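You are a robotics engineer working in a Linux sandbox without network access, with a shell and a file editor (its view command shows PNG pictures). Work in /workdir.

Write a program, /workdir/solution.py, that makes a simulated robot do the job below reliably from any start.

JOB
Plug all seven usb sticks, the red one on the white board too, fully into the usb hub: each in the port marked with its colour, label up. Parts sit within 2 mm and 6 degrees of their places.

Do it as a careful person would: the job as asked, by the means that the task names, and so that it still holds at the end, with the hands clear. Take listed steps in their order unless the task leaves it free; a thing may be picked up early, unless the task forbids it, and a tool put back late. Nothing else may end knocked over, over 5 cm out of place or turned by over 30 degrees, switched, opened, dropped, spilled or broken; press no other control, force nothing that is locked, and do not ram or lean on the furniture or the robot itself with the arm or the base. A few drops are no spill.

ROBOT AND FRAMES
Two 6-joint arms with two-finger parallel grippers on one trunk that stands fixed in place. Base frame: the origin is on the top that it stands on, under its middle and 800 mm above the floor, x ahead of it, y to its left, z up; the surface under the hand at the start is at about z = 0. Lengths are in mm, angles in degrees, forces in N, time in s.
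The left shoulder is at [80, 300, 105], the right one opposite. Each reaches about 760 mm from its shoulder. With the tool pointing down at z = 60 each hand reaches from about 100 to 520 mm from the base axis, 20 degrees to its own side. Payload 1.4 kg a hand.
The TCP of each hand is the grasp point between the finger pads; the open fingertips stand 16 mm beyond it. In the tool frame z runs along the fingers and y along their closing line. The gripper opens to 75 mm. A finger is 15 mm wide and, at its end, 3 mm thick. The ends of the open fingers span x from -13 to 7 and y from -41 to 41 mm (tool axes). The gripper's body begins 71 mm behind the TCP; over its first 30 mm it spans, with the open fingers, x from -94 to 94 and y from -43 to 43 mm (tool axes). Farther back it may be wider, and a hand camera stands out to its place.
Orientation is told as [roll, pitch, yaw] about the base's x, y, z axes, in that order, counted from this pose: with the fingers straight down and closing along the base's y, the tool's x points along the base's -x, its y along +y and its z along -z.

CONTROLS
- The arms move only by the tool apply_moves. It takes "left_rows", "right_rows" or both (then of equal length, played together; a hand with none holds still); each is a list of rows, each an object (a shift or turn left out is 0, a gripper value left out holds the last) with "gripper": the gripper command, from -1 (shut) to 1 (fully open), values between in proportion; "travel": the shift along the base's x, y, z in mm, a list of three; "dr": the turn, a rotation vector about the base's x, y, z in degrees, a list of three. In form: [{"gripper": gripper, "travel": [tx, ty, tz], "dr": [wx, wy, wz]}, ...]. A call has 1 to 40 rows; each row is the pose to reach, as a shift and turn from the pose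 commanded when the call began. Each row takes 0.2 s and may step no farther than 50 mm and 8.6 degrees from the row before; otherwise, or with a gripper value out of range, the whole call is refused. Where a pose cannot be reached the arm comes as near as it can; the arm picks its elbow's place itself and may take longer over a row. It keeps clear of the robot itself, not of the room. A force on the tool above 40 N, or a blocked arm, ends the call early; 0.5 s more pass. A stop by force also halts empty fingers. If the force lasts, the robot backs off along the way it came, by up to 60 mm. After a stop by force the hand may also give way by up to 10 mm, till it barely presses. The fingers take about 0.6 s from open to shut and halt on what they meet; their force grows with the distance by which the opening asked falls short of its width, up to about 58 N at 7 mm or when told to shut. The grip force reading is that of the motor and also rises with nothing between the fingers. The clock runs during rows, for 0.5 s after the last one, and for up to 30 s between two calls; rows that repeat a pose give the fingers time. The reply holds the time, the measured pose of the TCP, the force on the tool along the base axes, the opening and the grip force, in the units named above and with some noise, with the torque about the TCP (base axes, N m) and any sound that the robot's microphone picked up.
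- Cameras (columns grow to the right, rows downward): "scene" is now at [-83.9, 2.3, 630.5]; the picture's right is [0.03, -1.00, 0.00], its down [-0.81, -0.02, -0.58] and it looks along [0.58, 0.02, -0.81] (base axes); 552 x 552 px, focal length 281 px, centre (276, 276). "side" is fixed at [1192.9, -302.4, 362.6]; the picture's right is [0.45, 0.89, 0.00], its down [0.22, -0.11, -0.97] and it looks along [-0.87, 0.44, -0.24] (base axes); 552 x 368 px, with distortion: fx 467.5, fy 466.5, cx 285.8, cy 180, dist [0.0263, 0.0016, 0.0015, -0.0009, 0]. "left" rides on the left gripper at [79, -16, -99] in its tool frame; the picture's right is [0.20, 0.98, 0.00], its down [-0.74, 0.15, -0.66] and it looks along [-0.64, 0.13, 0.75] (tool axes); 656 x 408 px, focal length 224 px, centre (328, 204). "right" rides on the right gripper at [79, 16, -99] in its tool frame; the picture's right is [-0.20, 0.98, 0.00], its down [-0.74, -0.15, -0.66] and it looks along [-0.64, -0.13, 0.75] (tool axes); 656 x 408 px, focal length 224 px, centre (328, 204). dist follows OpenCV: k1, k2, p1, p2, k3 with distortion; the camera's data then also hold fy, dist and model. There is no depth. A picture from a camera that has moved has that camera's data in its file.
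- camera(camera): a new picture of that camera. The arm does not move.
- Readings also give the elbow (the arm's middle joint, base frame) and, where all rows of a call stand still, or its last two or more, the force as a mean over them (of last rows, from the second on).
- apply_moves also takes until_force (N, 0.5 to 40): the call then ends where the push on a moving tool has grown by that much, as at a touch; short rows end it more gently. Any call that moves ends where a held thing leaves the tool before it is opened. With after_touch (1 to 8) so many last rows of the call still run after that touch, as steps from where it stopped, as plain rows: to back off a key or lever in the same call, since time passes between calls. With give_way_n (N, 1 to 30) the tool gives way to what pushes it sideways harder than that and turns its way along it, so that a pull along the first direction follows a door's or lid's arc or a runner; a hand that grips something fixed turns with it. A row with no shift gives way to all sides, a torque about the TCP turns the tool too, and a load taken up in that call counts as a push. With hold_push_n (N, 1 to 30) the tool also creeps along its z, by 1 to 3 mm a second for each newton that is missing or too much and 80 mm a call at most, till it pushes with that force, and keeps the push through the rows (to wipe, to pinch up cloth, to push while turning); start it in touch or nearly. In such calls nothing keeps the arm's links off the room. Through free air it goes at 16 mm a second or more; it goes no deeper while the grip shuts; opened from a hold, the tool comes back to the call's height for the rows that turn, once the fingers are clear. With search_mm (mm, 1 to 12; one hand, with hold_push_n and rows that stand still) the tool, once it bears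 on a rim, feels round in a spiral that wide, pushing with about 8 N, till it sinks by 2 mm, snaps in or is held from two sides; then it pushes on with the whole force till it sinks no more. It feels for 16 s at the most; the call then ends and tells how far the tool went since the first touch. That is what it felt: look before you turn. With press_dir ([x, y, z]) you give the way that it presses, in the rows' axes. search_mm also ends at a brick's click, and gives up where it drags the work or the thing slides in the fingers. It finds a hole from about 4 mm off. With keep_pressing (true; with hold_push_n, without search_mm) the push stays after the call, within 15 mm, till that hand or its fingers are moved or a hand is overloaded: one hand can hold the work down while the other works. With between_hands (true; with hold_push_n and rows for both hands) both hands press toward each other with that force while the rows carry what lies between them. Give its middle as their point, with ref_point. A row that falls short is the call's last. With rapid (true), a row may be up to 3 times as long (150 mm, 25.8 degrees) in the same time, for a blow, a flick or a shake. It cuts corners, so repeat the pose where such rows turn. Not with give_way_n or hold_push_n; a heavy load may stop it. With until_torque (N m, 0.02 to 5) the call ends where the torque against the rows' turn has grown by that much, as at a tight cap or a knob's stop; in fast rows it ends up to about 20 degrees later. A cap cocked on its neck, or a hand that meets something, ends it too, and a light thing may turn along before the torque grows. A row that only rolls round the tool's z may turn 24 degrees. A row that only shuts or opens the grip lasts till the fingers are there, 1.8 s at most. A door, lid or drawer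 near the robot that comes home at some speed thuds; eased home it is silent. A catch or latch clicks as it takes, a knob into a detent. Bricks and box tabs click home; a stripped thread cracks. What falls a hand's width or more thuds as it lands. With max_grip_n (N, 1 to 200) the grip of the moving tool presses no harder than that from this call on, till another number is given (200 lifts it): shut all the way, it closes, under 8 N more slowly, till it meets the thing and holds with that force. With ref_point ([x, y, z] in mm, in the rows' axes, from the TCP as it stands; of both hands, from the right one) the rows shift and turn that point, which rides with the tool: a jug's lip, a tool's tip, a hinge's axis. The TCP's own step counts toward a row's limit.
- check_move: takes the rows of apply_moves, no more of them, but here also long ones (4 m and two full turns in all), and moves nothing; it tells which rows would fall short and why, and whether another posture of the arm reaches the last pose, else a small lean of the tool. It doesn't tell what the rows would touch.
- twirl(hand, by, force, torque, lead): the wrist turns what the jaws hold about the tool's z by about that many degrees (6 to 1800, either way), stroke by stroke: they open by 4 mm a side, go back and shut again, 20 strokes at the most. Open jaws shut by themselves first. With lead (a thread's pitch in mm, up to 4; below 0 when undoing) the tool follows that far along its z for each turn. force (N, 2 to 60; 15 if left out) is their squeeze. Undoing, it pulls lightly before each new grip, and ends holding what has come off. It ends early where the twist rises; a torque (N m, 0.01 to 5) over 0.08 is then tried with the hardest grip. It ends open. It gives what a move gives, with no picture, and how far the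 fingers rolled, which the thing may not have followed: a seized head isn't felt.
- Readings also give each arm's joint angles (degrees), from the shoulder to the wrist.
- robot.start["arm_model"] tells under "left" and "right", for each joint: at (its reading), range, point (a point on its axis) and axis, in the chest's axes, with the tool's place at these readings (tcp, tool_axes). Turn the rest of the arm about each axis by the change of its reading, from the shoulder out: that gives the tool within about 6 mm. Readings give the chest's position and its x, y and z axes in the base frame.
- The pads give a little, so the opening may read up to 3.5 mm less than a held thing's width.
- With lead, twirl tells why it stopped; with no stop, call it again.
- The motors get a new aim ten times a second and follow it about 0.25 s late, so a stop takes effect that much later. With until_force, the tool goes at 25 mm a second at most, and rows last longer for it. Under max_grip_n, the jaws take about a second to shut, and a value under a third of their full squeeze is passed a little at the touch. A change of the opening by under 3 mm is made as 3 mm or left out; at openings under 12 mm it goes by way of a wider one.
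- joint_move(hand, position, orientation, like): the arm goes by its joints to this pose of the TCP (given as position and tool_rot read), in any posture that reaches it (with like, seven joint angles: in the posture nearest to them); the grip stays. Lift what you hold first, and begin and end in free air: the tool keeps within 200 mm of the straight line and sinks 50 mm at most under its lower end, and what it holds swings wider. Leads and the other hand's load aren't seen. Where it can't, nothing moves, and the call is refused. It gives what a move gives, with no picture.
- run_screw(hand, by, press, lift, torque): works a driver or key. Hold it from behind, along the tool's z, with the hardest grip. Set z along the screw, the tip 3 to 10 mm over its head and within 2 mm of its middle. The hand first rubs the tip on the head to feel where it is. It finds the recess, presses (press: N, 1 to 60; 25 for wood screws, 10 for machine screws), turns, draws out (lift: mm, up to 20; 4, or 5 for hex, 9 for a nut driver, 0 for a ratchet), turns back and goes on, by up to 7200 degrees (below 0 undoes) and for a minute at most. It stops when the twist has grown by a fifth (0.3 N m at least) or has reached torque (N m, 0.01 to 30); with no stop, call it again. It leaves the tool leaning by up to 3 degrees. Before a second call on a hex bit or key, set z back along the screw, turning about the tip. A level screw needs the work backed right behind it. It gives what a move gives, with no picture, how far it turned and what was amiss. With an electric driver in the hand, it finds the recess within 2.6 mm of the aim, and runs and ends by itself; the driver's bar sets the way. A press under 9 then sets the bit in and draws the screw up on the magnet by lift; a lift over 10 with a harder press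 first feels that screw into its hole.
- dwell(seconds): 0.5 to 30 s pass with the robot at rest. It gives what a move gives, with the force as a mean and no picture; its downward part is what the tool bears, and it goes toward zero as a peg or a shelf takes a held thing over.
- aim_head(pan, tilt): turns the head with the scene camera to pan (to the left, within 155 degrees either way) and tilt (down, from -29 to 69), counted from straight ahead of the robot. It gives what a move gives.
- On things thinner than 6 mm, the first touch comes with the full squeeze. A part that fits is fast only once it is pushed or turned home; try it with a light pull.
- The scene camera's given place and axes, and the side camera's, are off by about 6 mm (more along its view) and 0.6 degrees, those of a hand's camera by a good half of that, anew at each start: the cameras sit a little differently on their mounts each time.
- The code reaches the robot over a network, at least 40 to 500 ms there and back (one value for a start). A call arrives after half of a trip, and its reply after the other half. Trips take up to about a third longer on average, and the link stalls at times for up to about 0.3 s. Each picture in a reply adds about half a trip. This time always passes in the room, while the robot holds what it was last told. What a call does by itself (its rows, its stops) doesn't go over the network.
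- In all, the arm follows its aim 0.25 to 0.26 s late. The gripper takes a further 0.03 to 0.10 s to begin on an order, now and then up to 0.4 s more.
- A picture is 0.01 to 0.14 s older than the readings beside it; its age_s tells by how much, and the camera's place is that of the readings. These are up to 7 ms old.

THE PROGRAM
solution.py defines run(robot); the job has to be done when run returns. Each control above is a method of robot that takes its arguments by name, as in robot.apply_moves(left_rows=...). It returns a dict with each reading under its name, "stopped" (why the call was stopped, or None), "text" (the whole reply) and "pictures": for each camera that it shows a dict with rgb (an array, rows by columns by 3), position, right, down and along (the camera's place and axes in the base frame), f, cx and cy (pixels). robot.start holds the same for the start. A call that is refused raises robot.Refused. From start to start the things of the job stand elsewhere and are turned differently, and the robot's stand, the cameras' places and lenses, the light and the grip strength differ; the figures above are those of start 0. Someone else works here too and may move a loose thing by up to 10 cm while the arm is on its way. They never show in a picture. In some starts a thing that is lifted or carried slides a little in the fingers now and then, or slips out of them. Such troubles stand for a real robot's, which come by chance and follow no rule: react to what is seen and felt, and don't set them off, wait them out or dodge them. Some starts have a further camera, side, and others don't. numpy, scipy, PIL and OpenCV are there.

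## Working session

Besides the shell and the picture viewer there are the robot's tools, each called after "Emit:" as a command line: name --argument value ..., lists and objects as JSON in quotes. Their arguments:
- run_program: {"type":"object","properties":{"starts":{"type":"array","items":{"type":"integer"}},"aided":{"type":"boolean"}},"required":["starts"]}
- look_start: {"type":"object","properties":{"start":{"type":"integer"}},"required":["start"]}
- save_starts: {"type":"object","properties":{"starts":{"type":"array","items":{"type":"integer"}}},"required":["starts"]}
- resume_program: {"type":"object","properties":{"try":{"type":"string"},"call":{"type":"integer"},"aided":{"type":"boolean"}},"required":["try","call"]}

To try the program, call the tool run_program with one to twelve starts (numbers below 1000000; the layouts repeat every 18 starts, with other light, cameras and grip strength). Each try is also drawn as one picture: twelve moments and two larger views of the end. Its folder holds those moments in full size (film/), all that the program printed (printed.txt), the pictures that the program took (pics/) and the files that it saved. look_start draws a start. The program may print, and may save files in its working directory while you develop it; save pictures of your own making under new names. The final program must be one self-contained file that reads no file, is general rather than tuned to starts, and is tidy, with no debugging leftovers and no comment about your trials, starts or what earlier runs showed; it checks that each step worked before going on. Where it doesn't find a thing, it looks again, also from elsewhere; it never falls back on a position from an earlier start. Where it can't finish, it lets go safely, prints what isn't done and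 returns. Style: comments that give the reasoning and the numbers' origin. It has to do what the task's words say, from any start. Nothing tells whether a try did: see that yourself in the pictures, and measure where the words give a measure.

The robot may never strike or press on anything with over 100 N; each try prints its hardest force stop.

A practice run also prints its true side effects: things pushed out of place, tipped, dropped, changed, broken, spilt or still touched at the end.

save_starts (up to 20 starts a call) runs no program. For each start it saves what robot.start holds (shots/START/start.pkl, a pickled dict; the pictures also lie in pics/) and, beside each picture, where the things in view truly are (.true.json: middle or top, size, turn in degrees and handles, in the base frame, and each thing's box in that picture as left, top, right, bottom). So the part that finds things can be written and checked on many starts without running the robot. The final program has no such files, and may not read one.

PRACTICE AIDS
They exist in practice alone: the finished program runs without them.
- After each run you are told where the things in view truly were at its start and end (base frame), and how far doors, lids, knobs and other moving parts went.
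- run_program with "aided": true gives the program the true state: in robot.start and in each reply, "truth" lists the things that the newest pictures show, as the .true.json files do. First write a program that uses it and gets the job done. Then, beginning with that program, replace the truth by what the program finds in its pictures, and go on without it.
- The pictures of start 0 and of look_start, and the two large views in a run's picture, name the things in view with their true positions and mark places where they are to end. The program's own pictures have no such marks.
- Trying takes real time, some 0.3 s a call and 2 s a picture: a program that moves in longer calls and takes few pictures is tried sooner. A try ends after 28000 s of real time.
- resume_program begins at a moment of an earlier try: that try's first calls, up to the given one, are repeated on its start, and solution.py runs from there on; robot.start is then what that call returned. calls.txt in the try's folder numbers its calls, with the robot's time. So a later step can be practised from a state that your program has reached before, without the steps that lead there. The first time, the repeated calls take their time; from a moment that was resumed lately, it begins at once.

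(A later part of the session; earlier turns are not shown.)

View /tmp/ends033.png

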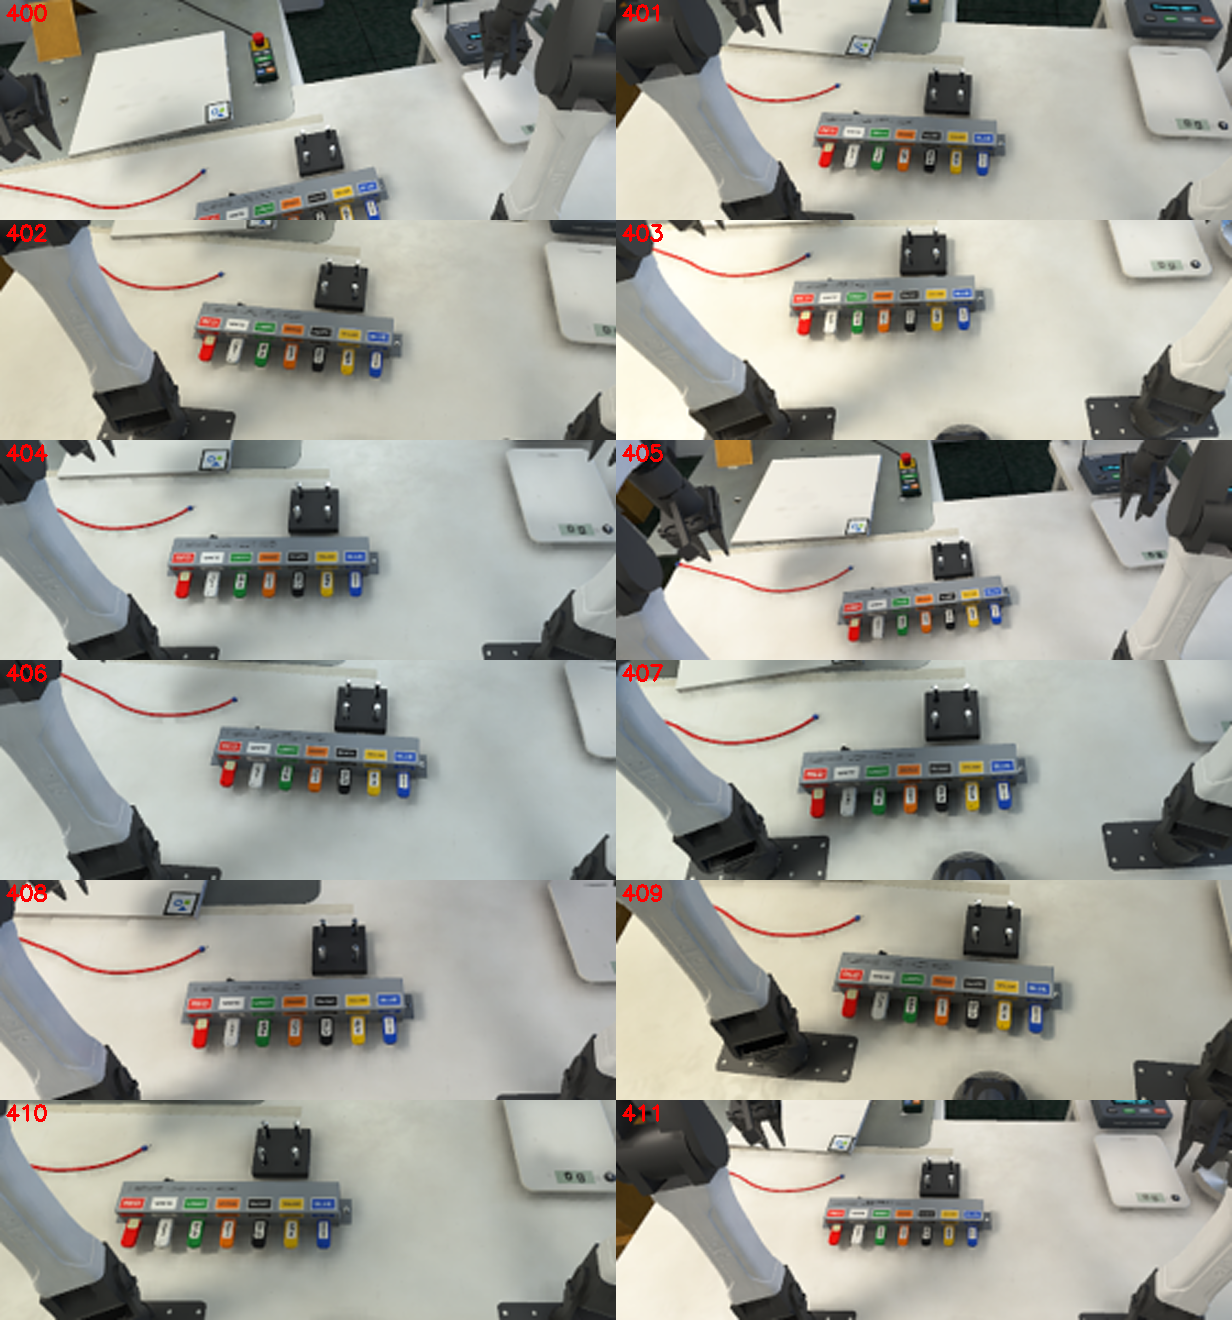

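View /tmp/last033.png

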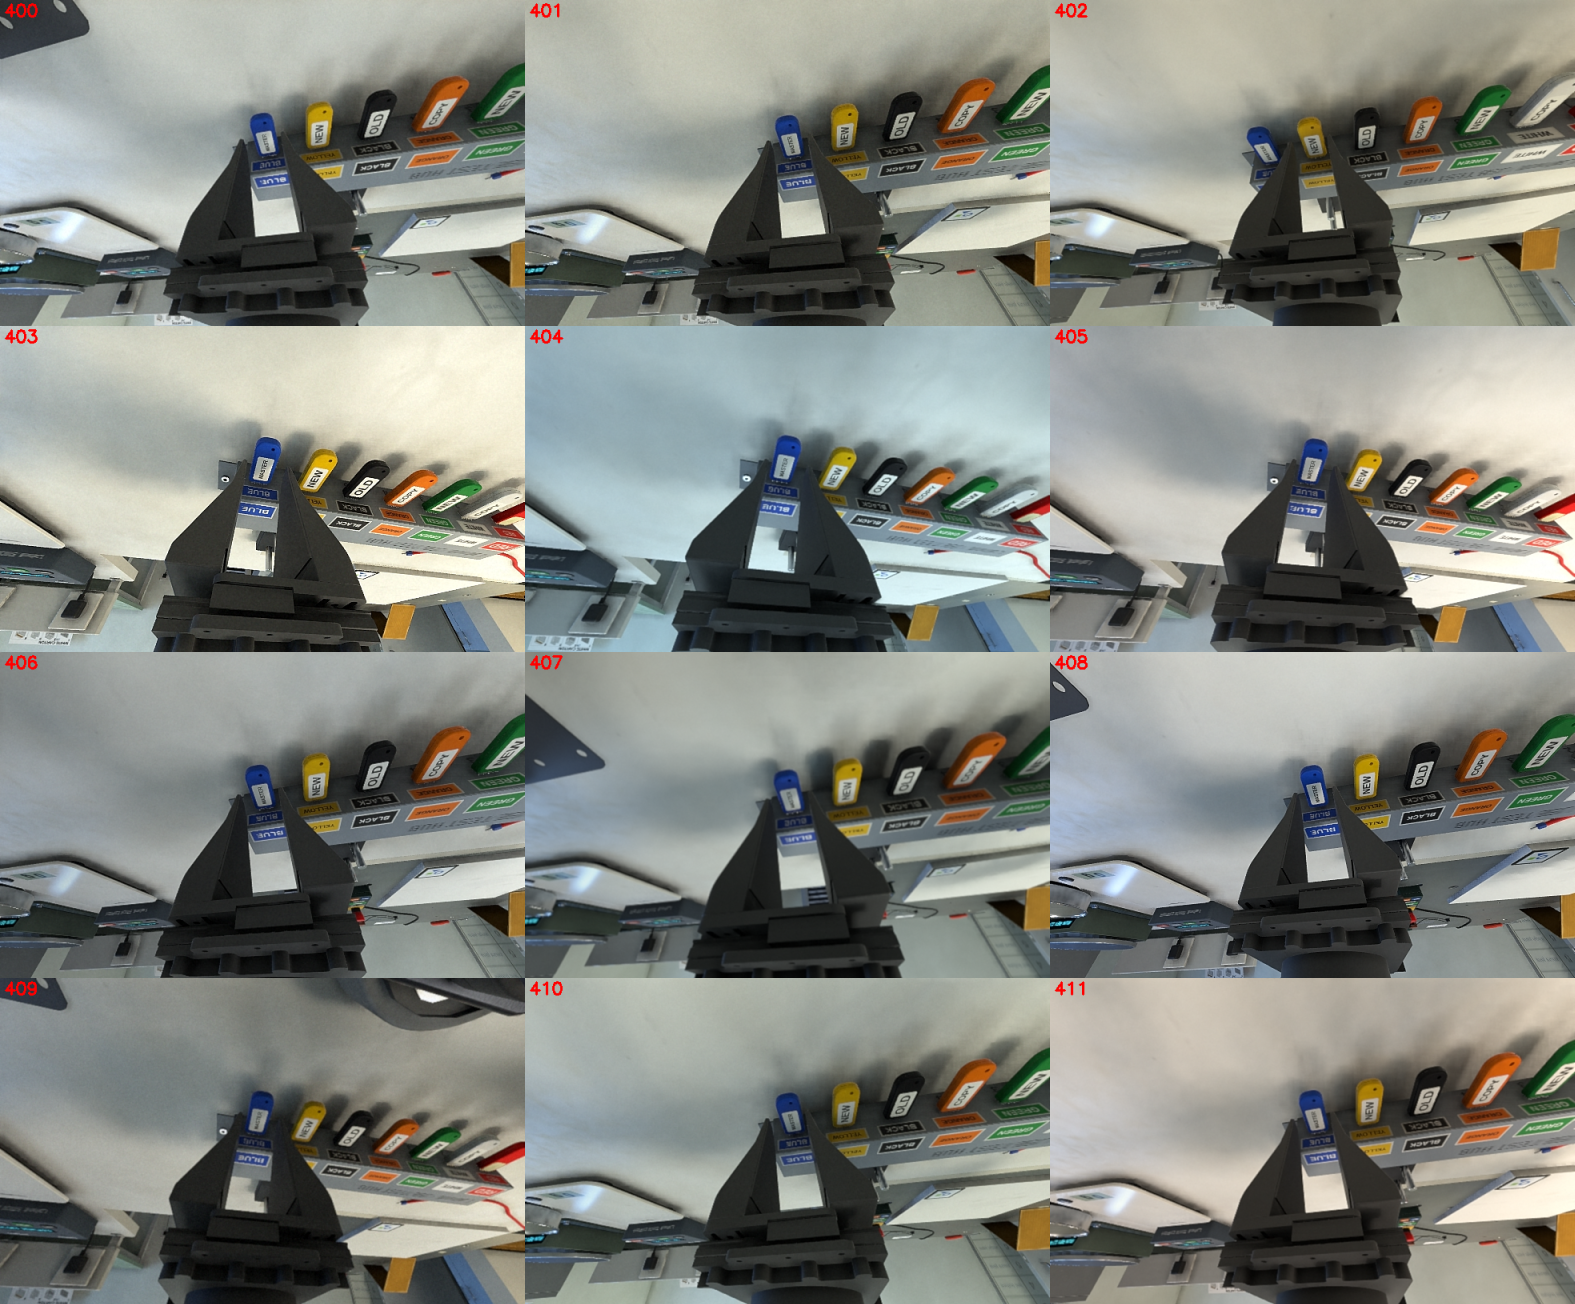

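Emit:
run_program --starts '[412,413,414,415,416,417,430,431,432,433,434,435]'

```text
start 412: the program ran to its end; ended at 944 s after 582 calls; force stops 0; side effects: none; picture: runs/034_start412/film.png
truly, at the start (base frame, mm): usb stick middle [623.0, 301.0, 17.0], turned -80.0 degrees; usb stick middle [246.0, -249.0, 4.0], turned 45.0 degrees; usb stick middle [371.0, -104.0, 4.0], turned 92.0 degrees; usb stick middle [364.0, 183.0, 4.0], turned -92.0 degrees; usb stick middle [334.0, -197.0, 4.0], turned 44.0 degrees; usb stick middle [162.0, -304.0, 4.0], turned -71.0 degrees; usb stick middle [400.0, -290.0, 4.0], turned 97.0 degrees; crimp pin middle [354.0, 244.0, 3.0], turned -59.0 degrees; camera target plate middle [491.0, 200.0, 14.0], turned -82.0 degrees; bench scale middle [375.0, -450.0, 9.0], turned -90.0 degrees; red test lead middle [345.0, 444.0, 3.0]; white plastic board middle [606.0, 355.0, 6.0], turned -81.0 degrees; copier check key middle [540.0, -500.0, 46.0], slid to -0.0 (shut 0.0, open 2.0); dowel pin middle [366.0, 41.0, 29.0], turned -90.0 degrees; stick copier middle [580.0, -480.0, 23.0], turned -90.0 degrees; pendant reverse key middle [590.0, 117.0, 26.0], slid to -0.0 (shut 0.0, open 2.0)
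truly, at the end (base frame, mm): usb stick middle [193.0, 218.0, 23.0], turned -180.0 degrees; usb stick middle [193.0, 172.0, 23.0], turned -180.0 degrees; usb stick middle [193.0, 126.0, 23.0], turned -180.0 degrees; usb stick middle [193.0, 80.0, 23.0], turned -180.0 degrees; usb stick middle [193.0, 34.0, 23.0], turned -180.0 degrees; usb stick middle [193.0, -12.0, 23.0], turned 180.0 degrees; usb stick middle [193.0, -58.0, 23.0], turned 180.0 degrees; bench scale middle [375.0, -450.0, 9.0], turned -90.0 degrees; red test lead middle [345.0, 444.0, 3.0]; bench scale tare button middle [289.0, -505.0, 19.0], slid to -0.0 (shut 0.0, open 2.0); copier power key middle [540.0, -416.0, 46.0], slid to -0.0 (shut 0.0, open 2.0); copier copy key middle [540.0, -460.0, 46.0], slid to -0.0 (shut 0.0, open 2.0); crimp pin middle [354.0, 244.0, 3.0], turned -59.0 degrees; copier check key middle [540.0, -500.0, 46.0], slid to -0.0 (shut 0.0, open 2.0); copier erase key middle [540.0, -540.0, 46.0], slid to -0.0 (shut 0.0, open 2.0); stick copier middle [580.0, -480.0, 23.0], turned -90.0 degrees
truly, parts that move: copier check key slides from 0 (shut) to 2 (open) mm: -0 at the start, -0 to -0 on the way, -0 at the end; pendant reverse key slides from 0 (shut) to 2 (open) mm: -0 at the start, -0 to -0 on the way, -0 at the end; copier power key slides from 0 (shut) to 2 (open) mm: -0 at the start, -0 to -0 on the way, -0 at the end; copier copy key slides from 0 (shut) to 2 (open) mm: -0 at the start, -0 to -0 on the way, -0 at the end; bench scale tare button slides from 0 (shut) to 2 (open) mm: -0 at the start, -0 to -0 on the way, -0 at the end; copier erase key slides from 0 (shut) to 2 (open) mm: -0 at the start, -0 to -0 on the way, -0 at the end; pendant minus key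 slides from 0 (shut) to 2 (open) mm: -0 at the start, -0 to -0 on the way, -0 at the end; pendant stop key slides from 0 (shut) to 2 (open) mm: -0 at the start, -0 to -0 on the way, -0 at the end
All seven sticks are plugged in.

start 413: the program ran to its end; ended at 858 s after 549 calls; force stops 0; side effects: none; picture: runs/034_start413/film.png
truly, at the start (base frame, mm): usb stick middle [630.0, 318.0, 17.0], turned -93.0 degrees; usb stick middle [327.0, 139.0, 4.0], turned 57.0 degrees; usb stick middle [119.0, -78.0, 4.0], turned -132.0 degrees; usb stick middle [146.0, -344.0, 4.0], turned -64.0 degrees; usb stick middle [219.0, -209.0, 4.0], turned -120.0 degrees; usb stick middle [364.0, -225.0, 4.0], turned 99.0 degrees; usb stick middle [362.0, -111.0, 4.0], turned 12.0 degrees; crimp pin middle [354.0, 244.0, 3.0], turned -59.0 degrees; camera target plate middle [479.0, 250.0, 14.0], turned -95.0 degrees; bench scale middle [375.0, -450.0, 9.0], turned -90.0 degrees; red test lead middle [345.0, 444.0, 3.0]; copier copy key middle [540.0, -460.0, 46.0], slid to -0.0 (shut 0.0, open 2.0); bench scale tare button middle [289.0, -505.0, 19.0], slid to -0.0 (shut 0.0, open 2.0); copier check key middle [540.0, -500.0, 46.0], slid to -0.0 (shut 0.0, open 2.0); white plastic board middle [627.0, 375.0, 6.0], turned -94.0 degrees; dowel pin middle [366.0, 41.0, 29.0], turned -90.0 degrees
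truly, at the end (base frame, mm): usb stick middle [193.0, 218.0, 23.0], turned -180.0 degrees; usb stick middle [193.0, 172.0, 23.0], turned 180.0 degrees; usb stick middle [193.0, 126.0, 23.0], turned -180.0 degrees; usb stick middle [193.0, 80.0, 23.0], turned -180.0 degrees; usb stick middle [193.0, 34.0, 23.0], turned -180.0 degrees; usb stick middle [193.0, -12.0, 23.0], turned 180.0 degrees; usb stick middle [193.0, -58.0, 23.0], turned -180.0 degrees; bench scale middle [375.0, -450.0, 9.0], turned -90.0 degrees; red test lead middle [345.0, 444.0, 3.0]; bench scale tare button middle [289.0, -505.0, 19.0], slid to -0.0 (shut 0.0, open 2.0); copier power key middle [540.0, -416.0, 46.0], slid to -0.0 (shut 0.0, open 2.0); camera target plate middle [479.0, 250.0, 14.0], turned -95.0 degrees; copier copy key middle [540.0, -460.0, 46.0], slid to -0.0 (shut 0.0, open 2.0); copier check key middle [540.0, -500.0, 46.0], slid to -0.0 (shut 0.0, open 2.0); copier erase key middle [540.0, -540.0, 46.0], slid to -0.0 (shut 0.0, open 2.0); steel parts dish middle [340.0, -640.0, 21.0], turned -90.0 degrees
truly, parts that move: copier copy key slides from 0 (shut) to 2 (open) mm: -0 at the start, -0 to -0 on the way, -0 at the end; bench scale tare button slides from 0 (shut) to 2 (open) mm: -0 at the start, -0 to -0 on the way, -0 at the end; copier check key slides from 0 (shut) to 2 (open) mm: -0 at the start, -0 to -0 on the way, -0 at the end; copier power key slides from 0 (shut) to 2 (open) mm: -0 at the start, -0 to -0 on the way, -0 at the end; pendant reverse key slides from 0 (shut) to 2 (open) mm: -0 at the start, -0 to -0 on the way, -0 at the end; copier erase key slides from 0 (shut) to 2 (open) mm: -0 at the start, -0 to -0 on the way, -0 at the end;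 pendant minus key slides from 0 (shut) to 2 (open) mm: -0 at the start, -0 to -0 on the way, -0 at the end; pendant stop key slides from 0 (shut) to 2 (open) mm: -0 at the start, -0 to -0 on the way, -0 at the end
All seven sticks are plugged in.

start 414: the program ran to its end; ended at 876 s after 509 calls; force stops 0; side effects: none; picture: runs/034_start414/film.png
truly, at the start (base frame, mm): usb stick middle [679.0, 355.0, 17.0], turned -89.0 degrees; usb stick middle [152.0, -21.0, 4.0], turned 114.0 degrees; usb stick middle [270.0, -193.0, 4.0], turned -62.0 degrees; usb stick middle [402.0, -118.0, 4.0], turned -106.0 degrees; usb stick middle [378.0, 230.0, 4.0], turned -72.0 degrees; usb stick middle [476.0, -218.0, 4.0], turned -71.0 degrees; usb stick middle [169.0, -187.0, 4.0], turned 125.0 degrees; crimp pin middle [404.0, 294.0, 3.0], turned -59.0 degrees; bench scale middle [425.0, -400.0, 9.0], turned -90.0 degrees; camera target plate middle [533.0, 275.0, 14.0], turned -91.0 degrees; bench scale tare button middle [339.0, -455.0, 19.0], slid to -0.0 (shut 0.0, open 2.0); copier power key middle [590.0, -366.0, 46.0], slid to -0.0 (shut 0.0, open 2.0); dowel pin middle [416.0, 91.0, 29.0], turned -90.0 degrees; dowel pin middle [364.0, 91.0, 29.0], turned -90.0 degrees; red test lead middle [395.0, 494.0, 3.0]; copier copy key middle [590.0, -410.0, 46.0], slid to -0.0 (shut 0.0, open 2.0)
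truly, at the end (base frame, mm): usb stick middle [243.0, 268.0, 23.0], turned -180.0 degrees; usb stick middle [243.0, 222.0, 23.0], turned -180.0 degrees; usb stick middle [243.0, 176.0, 23.0], turned -180.0 degrees; usb stick middle [243.0, 130.0, 23.0], turned -180.0 degrees; usb stick middle [243.0, 84.0, 23.0], turned 180.0 degrees; usb stick middle [243.0, 38.0, 23.0], turned -180.0 degrees; usb stick middle [243.0, -8.0, 23.0], turned -180.0 degrees; bench scale tare button middle [339.0, -455.0, 19.0], slid to -0.0 (shut 0.0, open 2.0); bench scale middle [425.0, -400.0, 9.0], turned -90.0 degrees; red test lead middle [395.0, 494.0, 3.0]; crimp pin middle [404.0, 294.0, 3.0], turned -59.0 degrees; steel parts dish middle [390.0, -590.0, 21.0], turned -90.0 degrees; copier copy key middle [590.0, -410.0, 46.0], slid to -0.0 (shut 0.0, open 2.0); copier check key middle [590.0, -450.0, 46.0], slid to -0.0 (shut 0.0, open 2.0); copier power key middle [590.0, -366.0, 46.0], slid to -0.0 (shut 0.0, open 2.0); copier erase key middle [590.0, -490.0, 46.0], slid to -0.0 (shut 0.0, open 2.0)
truly, parts that move: bench scale tare button slides from 0 (shut) to 2 (open) mm: -0 at the start, -0 to -0 on the way, -0 at the end; copier power key slides from 0 (shut) to 2 (open) mm: -0 at the start, -0 to -0 on the way, -0 at the end; copier copy key slides from 0 (shut) to 2 (open) mm: -0 at the start, -0 to -0 on the way, -0 at the end; copier check key slides from 0 (shut) to 2 (open) mm: -0 at the start, -0 to -0 on the way, -0 at the end; copier erase key slides from 0 (shut) to 2 (open) mm: -0 at the start, -0 to -0 on the way, -0 at the end; pendant reverse key slides from 0 (shut) to 2 (open) mm: -0 at the start, -0 to -0 on the way, -0 at the end; pendant minus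 key slides from 0 (shut) to 2 (open) mm: -0 at the start, -0 to -0 on the way, -0 at the end; pendant stop key slides from 0 (shut) to 2 (open) mm: -0 at the start, -0 to -0 on the way, -0 at the end
All seven sticks are plugged in.

start 415: the program ran to its end; ended at 948 s after 543 calls; force stops 0; side effects: none; picture: runs/034_start415/film.png
truly, at the start (base frame, mm): usb stick middle [605.0, 405.0, 17.0], turned -91.0 degrees; usb stick middle [387.0, 324.0, 4.0], turned 91.0 degrees; usb stick middle [257.0, -89.0, 4.0], turned 80.0 degrees; usb stick middle [313.0, -28.0, 4.0], turned 69.0 degrees; usb stick middle [277.0, -186.0, 4.0], turned -177.0 degrees; usb stick middle [411.0, 19.0, 4.0], turned -180.0 degrees; usb stick middle [367.0, -160.0, 4.0], turned 84.0 degrees; camera target plate middle [456.0, 332.0, 14.0], turned -93.0 degrees; bench scale middle [375.0, -350.0, 9.0], turned -90.0 degrees; crimp pin middle [354.0, 344.0, 3.0], turned -59.0 degrees; copier power key middle [540.0, -316.0, 46.0], slid to -0.0 (shut 0.0, open 2.0); copier copy key middle [540.0, -360.0, 46.0], slid to -0.0 (shut 0.0, open 2.0); dowel pin middle [366.0, 141.0, 29.0], turned -90.0 degrees; bench scale tare button middle [289.0, -405.0, 19.0], slid to -0.0 (shut 0.0, open 2.0); copier check key middle [540.0, -400.0, 46.0], slid to -0.0 (shut 0.0, open 2.0); dowel pin middle [314.0, 141.0, 29.0], turned -90.0 degrees
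truly, at the end (base frame, mm): usb stick middle [193.0, 319.0, 23.0], turned 177.0 degrees; usb stick middle [193.0, 272.0, 23.0], turned 180.0 degrees; usb stick middle [193.0, 226.0, 23.0], turned -180.0 degrees; usb stick middle [193.0, 180.0, 23.0], turned -180.0 degrees; usb stick middle [193.0, 134.0, 23.0], turned -180.0 degrees; usb stick middle [193.0, 88.0, 23.0], turned -180.0 degrees; usb stick middle [193.0, 42.0, 23.0], turned 180.0 degrees; bench scale middle [375.0, -350.0, 9.0], turned -90.0 degrees; bench scale tare button middle [289.0, -405.0, 19.0], slid to -0.0 (shut 0.0, open 2.0); crimp pin middle [354.0, 344.0, 3.0], turned -59.0 degrees; camera target plate middle [456.0, 332.0, 14.0], turned -93.0 degrees; copier check key middle [540.0, -400.0, 46.0], slid to -0.0 (shut 0.0, open 2.0); steel parts dish middle [340.0, -540.0, 21.0], turned -90.0 degrees; copier erase key middle [540.0, -440.0, 46.0], slid to -0.0 (shut 0.0, open 2.0); copier copy key middle [540.0, -360.0, 46.0], slid to -0.0 (shut 0.0, open 2.0); red test lead middle [345.0, 544.0, 3.0]
truly, parts that move: copier power key slides from 0 (shut) to 2 (open) mm: -0 at the start, -0 to -0 on the way, -0 at the end; copier copy key slides from 0 (shut) to 2 (open) mm: -0 at the start, -0 to -0 on the way, -0 at the end; bench scale tare button slides from 0 (shut) to 2 (open) mm: -0 at the start, -0 to -0 on the way, -0 at the end; copier check key slides from 0 (shut) to 2 (open) mm: -0 at the start, -0 to -0 on the way, -0 at the end; copier erase key slides from 0 (shut) to 2 (open) mm: -0 at the start, -0 to -0 on the way, -0 at the end; pendant reverse key slides from 0 (shut) to 2 (open) mm: -0 at the start, -0 to -0 on the way, -0 at the end
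All seven sticks are plugged in.

start 416: the program ran to its end; ended at 1013 s after 625 calls; force stops 0; side effects: none; picture: runs/034_start416/film.png
truly, at the start (base frame, mm): usb stick middle [621.0, 393.0, 17.0], turned -89.0 degrees; usb stick middle [317.0, 23.0, 4.0], turned -10.0 degrees; usb stick middle [81.0, -123.0, 4.0], turned 73.0 degrees; usb stick middle [159.0, -11.0, 4.0], turned 115.0 degrees; usb stick middle [137.0, -240.0, 4.0], turned 170.0 degrees; usb stick middle [420.0, -91.0, 4.0], turned 120.0 degrees; usb stick middle [424.0, 24.0, 4.0], turned -175.0 degrees; bench scale middle [375.0, -350.0, 9.0], turned -90.0 degrees; camera target plate middle [474.0, 314.0, 14.0], turned -91.0 degrees; crimp pin middle [354.0, 344.0, 3.0], turned -59.0 degrees; copier power key middle [540.0, -316.0, 46.0], slid to -0.0 (shut 0.0, open 2.0); copier copy key middle [540.0, -360.0, 46.0], slid to -0.0 (shut 0.0, open 2.0); dowel pin middle [366.0, 141.0, 29.0], turned -90.0 degrees; bench scale tare button middle [289.0, -405.0, 19.0], slid to -0.0 (shut 0.0, open 2.0); copier check key middle [540.0, -400.0, 46.0], slid to -0.0 (shut 0.0, open 2.0); dowel pin middle [314.0, 141.0, 29.0], turned -90.0 degrees
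truly, at the end (base frame, mm): usb stick middle [193.0, 318.0, 23.0], turned 179.0 degrees; usb stick middle [193.0, 272.0, 23.0], turned -180.0 degrees; usb stick middle [193.0, 226.0, 23.0], turned -180.0 degrees; usb stick middle [193.0, 180.0, 23.0], turned -180.0 degrees; usb stick middle [193.0, 134.0, 23.0], turned 180.0 degrees; usb stick middle [193.0, 87.0, 23.0], turned -179.0 degrees; usb stick middle [193.0, 42.0, 23.0], turned 180.0 degrees; bench scale middle [375.0, -350.0, 9.0], turned -90.0 degrees; crimp pin middle [354.0, 344.0, 3.0], turned -59.0 degrees; bench scale tare button middle [289.0, -405.0, 19.0], slid to -0.0 (shut 0.0, open 2.0); copier check key middle [540.0, -400.0, 46.0], slid to -0.0 (shut 0.0, open 2.0); red test lead middle [345.0, 544.0, 3.0]; copier copy key middle [540.0, -360.0, 46.0], slid to -0.0 (shut 0.0, open 2.0); copier erase key middle [540.0, -440.0, 46.0], slid to -0.0 (shut 0.0, open 2.0); steel parts dish middle [340.0, -540.0, 21.0], turned -90.0 degrees; camera target plate middle [474.0, 314.0, 14.0], turned -91.0 degrees
truly, parts that move: copier power key slides from 0 (shut) to 2 (open) mm: -0 at the start, -0 to -0 on the way, -0 at the end; copier copy key slides from 0 (shut) to 2 (open) mm: -0 at the start, -0 to -0 on the way, -0 at the end; bench scale tare button slides from 0 (shut) to 2 (open) mm: -0 at the start, -0 to -0 on the way, -0 at the end; copier check key slides from 0 (shut) to 2 (open) mm: -0 at the start, -0 to -0 on the way, -0 at the end; copier erase key slides from 0 (shut) to 2 (open) mm: -0 at the start, -0 to -0 on the way, -0 at the end; pendant reverse key slides from 0 (shut) to 2 (open) mm: -0 at the start, -0 to -0 on the way, -0 at the end; pendant minus key slides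 from 0 (shut) to 2 (open) mm: -0 at the start, -0 to -0 on the way, -0 at the end
All seven sticks are plugged in.

start 417: the program ran to its end; ended at 1394 s after 895 calls; force stops 0; side effects: none; picture: runs/034_start417/film.png
truly, at the start (base frame, mm): usb stick middle [668.0, 342.0, 17.0], turned -96.0 degrees; usb stick middle [316.0, -120.0, 4.0], turned -136.0 degrees; usb stick middle [455.0, -117.0, 4.0], turned -48.0 degrees; usb stick middle [386.0, -219.0, 4.0], turned 21.0 degrees; usb stick middle [461.0, -26.0, 4.0], turned -71.0 degrees; usb stick middle [176.0, -145.0, 4.0], turned -39.0 degrees; usb stick middle [449.0, -251.0, 4.0], turned 74.0 degrees; crimp pin middle [404.0, 294.0, 3.0], turned -59.0 degrees; bench scale middle [425.0, -400.0, 9.0], turned -90.0 degrees; camera target plate middle [514.0, 281.0, 14.0], turned -98.0 degrees; bench scale tare button middle [339.0, -455.0, 19.0], slid to -0.0 (shut 0.0, open 2.0); copier power key middle [590.0, -366.0, 46.0], slid to -0.0 (shut 0.0, open 2.0); dowel pin middle [416.0, 91.0, 29.0], turned -90.0 degrees; dowel pin middle [364.0, 91.0, 29.0], turned -90.0 degrees; red test lead middle [395.0, 494.0, 3.0]; copier copy key middle [590.0, -410.0, 46.0], slid to -0.0 (shut 0.0, open 2.0)
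truly, at the end (base frame, mm): usb stick middle [243.0, 268.0, 23.0], turned -179.0 degrees; usb stick middle [243.0, 222.0, 23.0], turned 180.0 degrees; usb stick middle [243.0, 176.0, 23.0], turned -180.0 degrees; usb stick middle [243.0, 130.0, 23.0], turned 180.0 degrees; usb stick middle [243.0, 84.0, 23.0], turned -180.0 degrees; usb stick middle [243.0, 38.0, 23.0], turned -180.0 degrees; usb stick middle [243.0, -8.0, 23.0], turned -180.0 degrees; bench scale tare button middle [339.0, -455.0, 19.0], slid to -0.0 (shut 0.0, open 2.0); bench scale middle [425.0, -400.0, 9.0], turned -90.0 degrees; red test lead middle [395.0, 494.0, 3.0]; crimp pin middle [404.0, 294.0, 3.0], turned -59.0 degrees; steel parts dish middle [390.0, -590.0, 21.0], turned -90.0 degrees; copier copy key middle [590.0, -410.0, 46.0], slid to -0.0 (shut 0.0, open 2.0); copier power key middle [590.0, -366.0, 46.0], slid to -0.0 (shut 0.0, open 2.0); copier check key middle [590.0, -450.0, 46.0], slid to -0.0 (shut 0.0, open 2.0); camera target plate middle [514.0, 281.0, 14.0], turned -98.0 degrees
truly, parts that move: bench scale tare button slides from 0 (shut) to 2 (open) mm: -0 at the start, -0 to -0 on the way, -0 at the end; copier power key slides from 0 (shut) to 2 (open) mm: -0 at the start, -0 to -0 on the way, -0 at the end; copier copy key slides from 0 (shut) to 2 (open) mm: -0 at the start, -0 to -0 on the way, -0 at the end; copier erase key slides from 0 (shut) to 2 (open) mm: -0 at the start, -0 to -0 on the way, -0 at the end; copier check key slides from 0 (shut) to 2 (open) mm: -0 at the start, -0 to -0 on the way, -0 at the end; pendant reverse key slides from 0 (shut) to 2 (open) mm: -0 at the start, -0 to -0 on the way, -0 at the end; pendant stop key slides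 from 0 (shut) to 2 (open) mm: -0 at the start, -0 to -0 on the way, -0 at the end; pendant minus key slides from 0 (shut) to 2 (open) mm: -0 at the start, -0 to -0 on the way, -0 at the end
All seven sticks are plugged in.

start 430: the program ran to its end; ended at 1047 s after 679 calls; force stops 0; side effects: none; picture: runs/034_start430/film.png
truly, at the start (base frame, mm): usb stick middle [623.0, 301.0, 17.0], turned -80.0 degrees; usb stick middle [246.0, -249.0, 4.0], turned 45.0 degrees; usb stick middle [371.0, -104.0, 4.0], turned 92.0 degrees; usb stick middle [364.0, 183.0, 4.0], turned -92.0 degrees; usb stick middle [334.0, -197.0, 4.0], turned 44.0 degrees; usb stick middle [162.0, -304.0, 4.0], turned -71.0 degrees; usb stick middle [400.0, -290.0, 4.0], turned 97.0 degrees; crimp pin middle [354.0, 244.0, 3.0], turned -59.0 degrees; camera target plate middle [491.0, 200.0, 14.0], turned -82.0 degrees; bench scale middle [375.0, -450.0, 9.0], turned -90.0 degrees; red test lead middle [345.0, 444.0, 3.0]; white plastic board middle [606.0, 355.0, 6.0], turned -81.0 degrees; bench scale tare button middle [289.0, -505.0, 19.0], slid to -0.0 (shut 0.0, open 2.0); copier check key middle [540.0, -500.0, 46.0], slid to -0.0 (shut 0.0, open 2.0); dowel pin middle [366.0, 41.0, 29.0], turned -90.0 degrees; stick copier middle [580.0, -480.0, 23.0], turned -90.0 degrees
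truly, at the end (base frame, mm): usb stick middle [193.0, 218.0, 23.0], turned -180.0 degrees; usb stick middle [193.0, 172.0, 23.0], turned 180.0 degrees; usb stick middle [193.0, 126.0, 23.0], turned -180.0 degrees; usb stick middle [193.0, 80.0, 23.0], turned 180.0 degrees; usb stick middle [193.0, 34.0, 23.0], turned -180.0 degrees; usb stick middle [193.0, -12.0, 23.0], turned 180.0 degrees; usb stick middle [193.0, -58.0, 23.0], turned -180.0 degrees; bench scale middle [375.0, -450.0, 9.0], turned -90.0 degrees; red test lead middle [345.0, 444.0, 3.0]; bench scale tare button middle [289.0, -505.0, 19.0], slid to -0.0 (shut 0.0, open 2.0); copier power key middle [540.0, -416.0, 46.0], slid to -0.0 (shut 0.0, open 2.0); copier copy key middle [540.0, -460.0, 46.0], slid to -0.0 (shut 0.0, open 2.0); crimp pin middle [354.0, 244.0, 3.0], turned -59.0 degrees; copier check key middle [540.0, -500.0, 46.0], slid to -0.0 (shut 0.0, open 2.0); copier erase key middle [540.0, -540.0, 46.0], slid to -0.0 (shut 0.0, open 2.0); stick copier middle [580.0, -480.0, 23.0], turned -90.0 degrees
truly, parts that move: bench scale tare button slides from 0 (shut) to 2 (open) mm: -0 at the start, -0 to -0 on the way, -0 at the end; copier check key slides from 0 (shut) to 2 (open) mm: -0 at the start, -0 to -0 on the way, -0 at the end; copier power key slides from 0 (shut) to 2 (open) mm: -0 at the start, -0 to -0 on the way, -0 at the end; copier copy key slides from 0 (shut) to 2 (open) mm: -0 at the start, -0 to -0 on the way, -0 at the end; copier erase key slides from 0 (shut) to 2 (open) mm: -0 at the start, -0 to -0 on the way, -0 at the end; pendant reverse key slides from 0 (shut) to 2 (open) mm: -0 at the start, -0 to -0 on the way, -0 at the end; pendant minus key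 slides from 0 (shut) to 2 (open) mm: -0 at the start, -0 to -0 on the way, -0 at the end; pendant stop key slides from 0 (shut) to 2 (open) mm: -0 at the start, -0 to -0 on the way, -0 at the end
All seven sticks are plugged in.

start 431: the program ran to its end; ended at 912 s after 544 calls; force stops 0; side effects: none; picture: runs/034_start431/film.png
truly, at the start (base frame, mm): usb stick middle [630.0, 318.0, 17.0], turned -93.0 degrees; usb stick middle [327.0, 139.0, 4.0], turned 57.0 degrees; usb stick middle [119.0, -78.0, 4.0], turned -132.0 degrees; usb stick middle [146.0, -344.0, 4.0], turned -64.0 degrees; usb stick middle [219.0, -209.0, 4.0], turned -120.0 degrees; usb stick middle [364.0, -225.0, 4.0], turned 99.0 degrees; usb stick middle [362.0, -111.0, 4.0], turned 12.0 degrees; crimp pin middle [354.0, 244.0, 3.0], turned -59.0 degrees; camera target plate middle [479.0, 250.0, 14.0], turned -95.0 degrees; bench scale middle [375.0, -450.0, 9.0], turned -90.0 degrees; red test lead middle [345.0, 444.0, 3.0]; copier power key middle [540.0, -416.0, 46.0], slid to -0.0 (shut 0.0, open 2.0); copier copy key middle [540.0, -460.0, 46.0], slid to -0.0 (shut 0.0, open 2.0); bench scale tare button middle [289.0, -505.0, 19.0], slid to -0.0 (shut 0.0, open 2.0); copier check key middle [540.0, -500.0, 46.0], slid to -0.0 (shut 0.0, open 2.0); white plastic board middle [627.0, 375.0, 6.0], turned -94.0 degrees
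truly, at the end (base frame, mm): usb stick middle [193.0, 218.0, 23.0], turned -180.0 degrees; usb stick middle [193.0, 172.0, 23.0], turned 180.0 degrees; usb stick middle [193.0, 126.0, 23.0], turned -180.0 degrees; usb stick middle [193.0, 80.0, 23.0], turned 180.0 degrees; usb stick middle [193.0, 34.0, 23.0], turned 180.0 degrees; usb stick middle [193.0, -12.0, 23.0], turned 180.0 degrees; usb stick middle [193.0, -58.0, 23.0], turned 180.0 degrees; bench scale middle [375.0, -450.0, 9.0], turned -90.0 degrees; red test lead middle [345.0, 444.0, 3.0]; bench scale tare button middle [289.0, -505.0, 19.0], slid to -0.0 (shut 0.0, open 2.0); crimp pin middle [354.0, 244.0, 3.0], turned -59.0 degrees; copier power key middle [540.0, -416.0, 46.0], slid to -0.0 (shut 0.0, open 2.0); camera target plate middle [479.0, 250.0, 14.0], turned -95.0 degrees; copier copy key middle [540.0, -460.0, 46.0], slid to -0.0 (shut 0.0, open 2.0); copier check key middle [540.0, -500.0, 46.0], slid to -0.0 (shut 0.0, open 2.0); copier erase key middle [540.0, -540.0, 46.0], slid to -0.0 (shut 0.0, open 2.0)
truly, parts that move: copier power key slides from 0 (shut) to 2 (open) mm: -0 at the start, -0 to -0 on the way, -0 at the end; copier copy key slides from 0 (shut) to 2 (open) mm: -0 at the start, -0 to -0 on the way, -0 at the end; bench scale tare button slides from 0 (shut) to 2 (open) mm: -0 at the start, -0 to -0 on the way, -0 at the end; copier check key slides from 0 (shut) to 2 (open) mm: -0 at the start, -0 to -0 on the way, -0 at the end; copier erase key slides from 0 (shut) to 2 (open) mm: -0 at the start, -0 to -0 on the way, -0 at the end; pendant reverse key slides from 0 (shut) to 2 (open) mm: -0 at the start, -0 to -0 on the way, -0 at the end; pendant minus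 key slides from 0 (shut) to 2 (open) mm: -0 at the start, -0 to -0 on the way, -0 at the end; pendant stop key slides from 0 (shut) to 2 (open) mm: -0 at the start, -0 to -0 on the way, -0 at the end
All seven sticks are plugged in.

start 432: the program ran to its end; ended at 819 s after 501 calls; force stops 0; side effects: none; picture: runs/034_start432/film.png
truly, at the start (base frame, mm): usb stick middle [679.0, 355.0, 17.0], turned -89.0 degrees; usb stick middle [152.0, -21.0, 4.0], turned 114.0 degrees; usb stick middle [270.0, -193.0, 4.0], turned -62.0 degrees; usb stick middle [402.0, -118.0, 4.0], turned -106.0 degrees; usb stick middle [378.0, 230.0, 4.0], turned -72.0 degrees; usb stick middle [476.0, -218.0, 4.0], turned -71.0 degrees; usb stick middle [169.0, -187.0, 4.0], turned 125.0 degrees; crimp pin middle [404.0, 294.0, 3.0], turned -59.0 degrees; bench scale middle [425.0, -400.0, 9.0], turned -90.0 degrees; camera target plate middle [533.0, 275.0, 14.0], turned -91.0 degrees; bench scale tare button middle [339.0, -455.0, 19.0], slid to -0.0 (shut 0.0, open 2.0); copier power key middle [590.0, -366.0, 46.0], slid to -0.0 (shut 0.0, open 2.0); dowel pin middle [416.0, 91.0, 29.0], turned -90.0 degrees; dowel pin middle [364.0, 91.0, 29.0], turned -90.0 degrees; red test lead middle [395.0, 494.0, 3.0]; copier copy key middle [590.0, -410.0, 46.0], slid to -0.0 (shut 0.0, open 2.0)
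truly, at the end (base frame, mm): usb stick middle [243.0, 268.0, 23.0], turned -180.0 degrees; usb stick middle [243.0, 222.0, 23.0], turned -180.0 degrees; usb stick middle [243.0, 176.0, 23.0], turned 180.0 degrees; usb stick middle [243.0, 129.0, 23.0], turned -179.0 degrees; usb stick middle [243.0, 84.0, 23.0], turned 180.0 degrees; usb stick middle [243.0, 37.0, 23.0], turned -179.0 degrees; usb stick middle [243.0, -8.0, 23.0], turned -179.0 degrees; bench scale tare button middle [339.0, -455.0, 19.0], slid to -0.0 (shut 0.0, open 2.0); bench scale middle [425.0, -400.0, 9.0], turned -90.0 degrees; red test lead middle [395.0, 494.0, 3.0]; crimp pin middle [404.0, 294.0, 3.0], turned -59.0 degrees; steel parts dish middle [390.0, -590.0, 21.0], turned -90.0 degrees; copier copy key middle [590.0, -410.0, 46.0], slid to -0.0 (shut 0.0, open 2.0); copier power key middle [590.0, -366.0, 46.0], slid to -0.0 (shut 0.0, open 2.0); copier check key middle [590.0, -450.0, 46.0], slid to -0.0 (shut 0.0, open 2.0); camera target plate middle [533.0, 275.0, 14.0], turned -91.0 degrees
truly, parts that move: bench scale tare button slides from 0 (shut) to 2 (open) mm: -0 at the start, -0 to -0 on the way, -0 at the end; copier power key slides from 0 (shut) to 2 (open) mm: -0 at the start, -0 to -0 on the way, -0 at the end; copier copy key slides from 0 (shut) to 2 (open) mm: -0 at the start, -0 to -0 on the way, -0 at the end; copier check key slides from 0 (shut) to 2 (open) mm: -0 at the start, -0 to -0 on the way, -0 at the end; copier erase key slides from 0 (shut) to 2 (open) mm: -0 at the start, -0 to -0 on the way, -0 at the end; pendant reverse key slides from 0 (shut) to 2 (open) mm: -0 at the start, -0 to -0 on the way, -0 at the end; pendant stop key slides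 from 0 (shut) to 2 (open) mm: -0 at the start, -0 to -0 on the way, -0 at the end; pendant run key slides from 0 (shut) to 2 (open) mm: -0 at the start, -0 to -0 on the way, -0 at the end
All seven sticks are plugged in.

start 433: the program ran to its end; ended at 1018 s after 586 calls; force stops 0; side effects: none; picture: runs/034_start433/film.png
truly, at the start (base frame, mm): usb stick middle [605.0, 405.0, 17.0], turned -91.0 degrees; usb stick middle [387.0, 324.0, 4.0], turned 91.0 degrees; usb stick middle [257.0, -89.0, 4.0], turned 80.0 degrees; usb stick middle [313.0, -28.0, 4.0], turned 69.0 degrees; usb stick middle [277.0, -186.0, 4.0], turned -177.0 degrees; usb stick middle [411.0, 19.0, 4.0], turned -180.0 degrees; usb stick middle [367.0, -160.0, 4.0], turned 84.0 degrees; camera target plate middle [456.0, 332.0, 14.0], turned -93.0 degrees; bench scale middle [375.0, -350.0, 9.0], turned -90.0 degrees; crimp pin middle [354.0, 344.0, 3.0], turned -59.0 degrees; copier power key middle [540.0, -316.0, 46.0], slid to -0.0 (shut 0.0, open 2.0); copier copy key middle [540.0, -360.0, 46.0], slid to -0.0 (shut 0.0, open 2.0); dowel pin middle [366.0, 141.0, 29.0], turned -90.0 degrees; bench scale tare button middle [289.0, -405.0, 19.0], slid to -0.0 (shut 0.0, open 2.0); copier check key middle [540.0, -400.0, 46.0], slid to -0.0 (shut 0.0, open 2.0); dowel pin middle [314.0, 141.0, 29.0], turned -90.0 degrees
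truly, at the end (base frame, mm): usb stick middle [193.0, 319.0, 23.0], turned 177.0 degrees; usb stick middle [193.0, 272.0, 23.0], turned 179.0 degrees; usb stick middle [193.0, 226.0, 23.0], turned 180.0 degrees; usb stick middle [193.0, 180.0, 23.0], turned -180.0 degrees; usb stick middle [193.0, 134.0, 23.0], turned 180.0 degrees; usb stick middle [193.0, 88.0, 23.0], turned -180.0 degrees; usb stick middle [193.0, 42.0, 23.0], turned -180.0 degrees; bench scale middle [375.0, -350.0, 9.0], turned -90.0 degrees; bench scale tare button middle [289.0, -405.0, 19.0], slid to -0.0 (shut 0.0, open 2.0); crimp pin middle [354.0, 344.0, 3.0], turned -59.0 degrees; camera target plate middle [456.0, 332.0, 14.0], turned -93.0 degrees; copier check key middle [540.0, -400.0, 46.0], slid to -0.0 (shut 0.0, open 2.0); steel parts dish middle [340.0, -540.0, 21.0], turned -90.0 degrees; copier erase key middle [540.0, -440.0, 46.0], slid to -0.0 (shut 0.0, open 2.0); red test lead middle [345.0, 544.0, 3.0]; copier copy key middle [540.0, -360.0, 46.0], slid to -0.0 (shut 0.0, open 2.0)
truly, parts that move: copier power key slides from 0 (shut) to 2 (open) mm: -0 at the start, -0 to -0 on the way, -0 at the end; copier copy key slides from 0 (shut) to 2 (open) mm: -0 at the start, -0 to -0 on the way, -0 at the end; bench scale tare button slides from 0 (shut) to 2 (open) mm: -0 at the start, -0 to -0 on the way, -0 at the end; copier check key slides from 0 (shut) to 2 (open) mm: -0 at the start, -0 to -0 on the way, -0 at the end; copier erase key slides from 0 (shut) to 2 (open) mm: -0 at the start, -0 to -0 on the way, -0 at the end; pendant reverse key slides from 0 (shut) to 2 (open) mm: -0 at the start, -0 to -0 on the way, -0 at the end
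All seven sticks are plugged in.

start 434: the program ran to its end; ended at 867 s after 611 calls; force stops 0; side effects: none; picture: runs/034_start434/film.png
truly, at the start (base frame, mm): usb stick middle [621.0, 393.0, 17.0], turned -89.0 degrees; usb stick middle [317.0, 23.0, 4.0], turned -10.0 degrees; usb stick middle [81.0, -123.0, 4.0], turned 73.0 degrees; usb stick middle [159.0, -11.0, 4.0], turned 115.0 degrees; usb stick middle [137.0, -240.0, 4.0], turned 170.0 degrees; usb stick middle [420.0, -91.0, 4.0], turned 120.0 degrees; usb stick middle [424.0, 24.0, 4.0], turned -175.0 degrees; bench scale middle [375.0, -350.0, 9.0], turned -90.0 degrees; camera target plate middle [474.0, 314.0, 14.0], turned -91.0 degrees; crimp pin middle [354.0, 344.0, 3.0], turned -59.0 degrees; copier power key middle [540.0, -316.0, 46.0], slid to -0.0 (shut 0.0, open 2.0); copier copy key middle [540.0, -360.0, 46.0], slid to -0.0 (shut 0.0, open 2.0); dowel pin middle [366.0, 141.0, 29.0], turned -90.0 degrees; bench scale tare button middle [289.0, -405.0, 19.0], slid to -0.0 (shut 0.0, open 2.0); dowel pin middle [314.0, 141.0, 29.0], turned -90.0 degrees; pin stand middle [340.0, 115.0, 9.0], turned -90.0 degrees
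truly, at the end (base frame, mm): usb stick middle [193.0, 318.0, 23.0], turned 180.0 degrees; usb stick middle [193.0, 271.0, 23.0], turned -179.0 degrees; usb stick middle [193.0, 226.0, 23.0], turned -180.0 degrees; usb stick middle [193.0, 180.0, 23.0], turned -180.0 degrees; usb stick middle [193.0, 134.0, 23.0], turned 180.0 degrees; usb stick middle [193.0, 88.0, 23.0], turned 180.0 degrees; usb stick middle [193.0, 42.0, 23.0], turned 180.0 degrees; bench scale middle [375.0, -350.0, 9.0], turned -90.0 degrees; crimp pin middle [354.0, 344.0, 3.0], turned -59.0 degrees; bench scale tare button middle [289.0, -405.0, 19.0], slid to -0.0 (shut 0.0, open 2.0); red test lead middle [345.0, 544.0, 3.0]; copier check key middle [540.0, -400.0, 46.0], slid to -0.0 (shut 0.0, open 2.0); copier copy key middle [540.0, -360.0, 46.0], slid to -0.0 (shut 0.0, open 2.0); copier erase key middle [540.0, -440.0, 46.0], slid to -0.0 (shut 0.0, open 2.0); steel parts dish middle [340.0, -540.0, 21.0], turned -90.0 degrees; camera target plate middle [474.0, 314.0, 14.0], turned -91.0 degrees
truly, parts that move: copier power key slides from 0 (shut) to 2 (open) mm: -0 at the start, -0 to -0 on the way, -0 at the end; copier copy key slides from 0 (shut) to 2 (open) mm: -0 at the start, -0 to -0 on the way, -0 at the end; bench scale tare button slides from 0 (shut) to 2 (open) mm: -0 at the start, -0 to -0 on the way, -0 at the end; copier check key slides from 0 (shut) to 2 (open) mm: -0 at the start, -0 to -0 on the way, -0 at the end; copier erase key slides from 0 (shut) to 2 (open) mm: -0 at the start, -0 to -0 on the way, -0 at the end; pendant reverse key slides from 0 (shut) to 2 (open) mm: -0 at the start, -0 to -0 on the way, -0 at the end; pendant minus key slides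 from 0 (shut) to 2 (open) mm: -0 at the start, -0 to -0 on the way, -0 at the end; pendant stop key slides from 0 (shut) to 2 (open) mm: -0 at the start, -0 to -0 on the way, -0 at the end
All seven sticks are plugged in.

start 435: the program ran to its end; ended at 1002 s after 565 calls; force stops 0; side effects: none; picture: runs/034_start435/film.png
truly, at the start (base frame, mm): usb stick middle [668.0, 342.0, 17.0], turned -96.0 degrees; usb stick middle [316.0, -120.0, 4.0], turned -136.0 degrees; usb stick middle [455.0, -117.0, 4.0], turned -48.0 degrees; usb stick middle [386.0, -219.0, 4.0], turned 21.0 degrees; usb stick middle [461.0, -26.0, 4.0], turned -71.0 degrees; usb stick middle [176.0, -145.0, 4.0], turned -39.0 degrees; usb stick middle [449.0, -251.0, 4.0], turned 74.0 degrees; crimp pin middle [404.0, 294.0, 3.0], turned -59.0 degrees; bench scale middle [425.0, -400.0, 9.0], turned -90.0 degrees; camera target plate middle [514.0, 281.0, 14.0], turned -98.0 degrees; bench scale tare button middle [339.0, -455.0, 19.0], slid to -0.0 (shut 0.0, open 2.0); copier power key middle [590.0, -366.0, 46.0], slid to -0.0 (shut 0.0, open 2.0); dowel pin middle [416.0, 91.0, 29.0], turned -90.0 degrees; dowel pin middle [364.0, 91.0, 29.0], turned -90.0 degrees; red test lead middle [395.0, 494.0, 3.0]; pin stand middle [390.0, 65.0, 9.0], turned -90.0 degrees
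truly, at the end (base frame, mm): usb stick middle [243.0, 268.0, 23.0], turned -180.0 degrees; usb stick middle [243.0, 222.0, 23.0], turned -180.0 degrees; usb stick middle [243.0, 176.0, 23.0], turned 180.0 degrees; usb stick middle [243.0, 130.0, 23.0], turned -180.0 degrees; usb stick middle [243.0, 84.0, 23.0], turned -180.0 degrees; usb stick middle [243.0, 38.0, 23.0], turned 180.0 degrees; usb stick middle [243.0, -8.0, 23.0], turned 180.0 degrees; bench scale tare button middle [339.0, -455.0, 19.0], slid to -0.0 (shut 0.0, open 2.0); bench scale middle [425.0, -400.0, 9.0], turned -90.0 degrees; red test lead middle [395.0, 494.0, 3.0]; crimp pin middle [404.0, 294.0, 3.0], turned -59.0 degrees; steel parts dish middle [390.0, -590.0, 21.0], turned -90.0 degrees; copier power key middle [590.0, -366.0, 46.0], slid to -0.0 (shut 0.0, open 2.0); copier check key middle [590.0, -450.0, 46.0], slid to -0.0 (shut 0.0, open 2.0); camera target plate middle [514.0, 281.0, 14.0], turned -98.0 degrees; copier erase key middle [590.0, -490.0, 46.0], slid to -0.0 (shut 0.0, open 2.0)
truly, parts that move: bench scale tare button slides from 0 (shut) to 2 (open) mm: -0 at the start, -0 to -0 on the way, -0 at the end; copier power key slides from 0 (shut) to 2 (open) mm: -0 at the start, -0 to -0 on the way, -0 at the end; copier copy key slides from 0 (shut) to 2 (open) mm: -0 at the start, -0 to -0 on the way, -0 at the end; copier check key slides from 0 (shut) to 2 (open) mm: -0 at the start, -0 to -0 on the way, -0 at the end; pendant reverse key slides from 0 (shut) to 2 (open) mm: -0 at the start, -0 to -0 on the way, -0 at the end; pendant stop key slides from 0 (shut) to 2 (open) mm: -0 at the start, -0 to -0 on the way, -0 at the end; pendant minus key slides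 from 0 (shut) to 2 (open) mm: -0 at the start, -0 to -0 on the way, -0 at the end; pendant run key slides from 0 (shut) to 2 (open) mm: -0 at the start, -0 to -0 on the way, -0 at the end
All seven sticks are plugged in.
```

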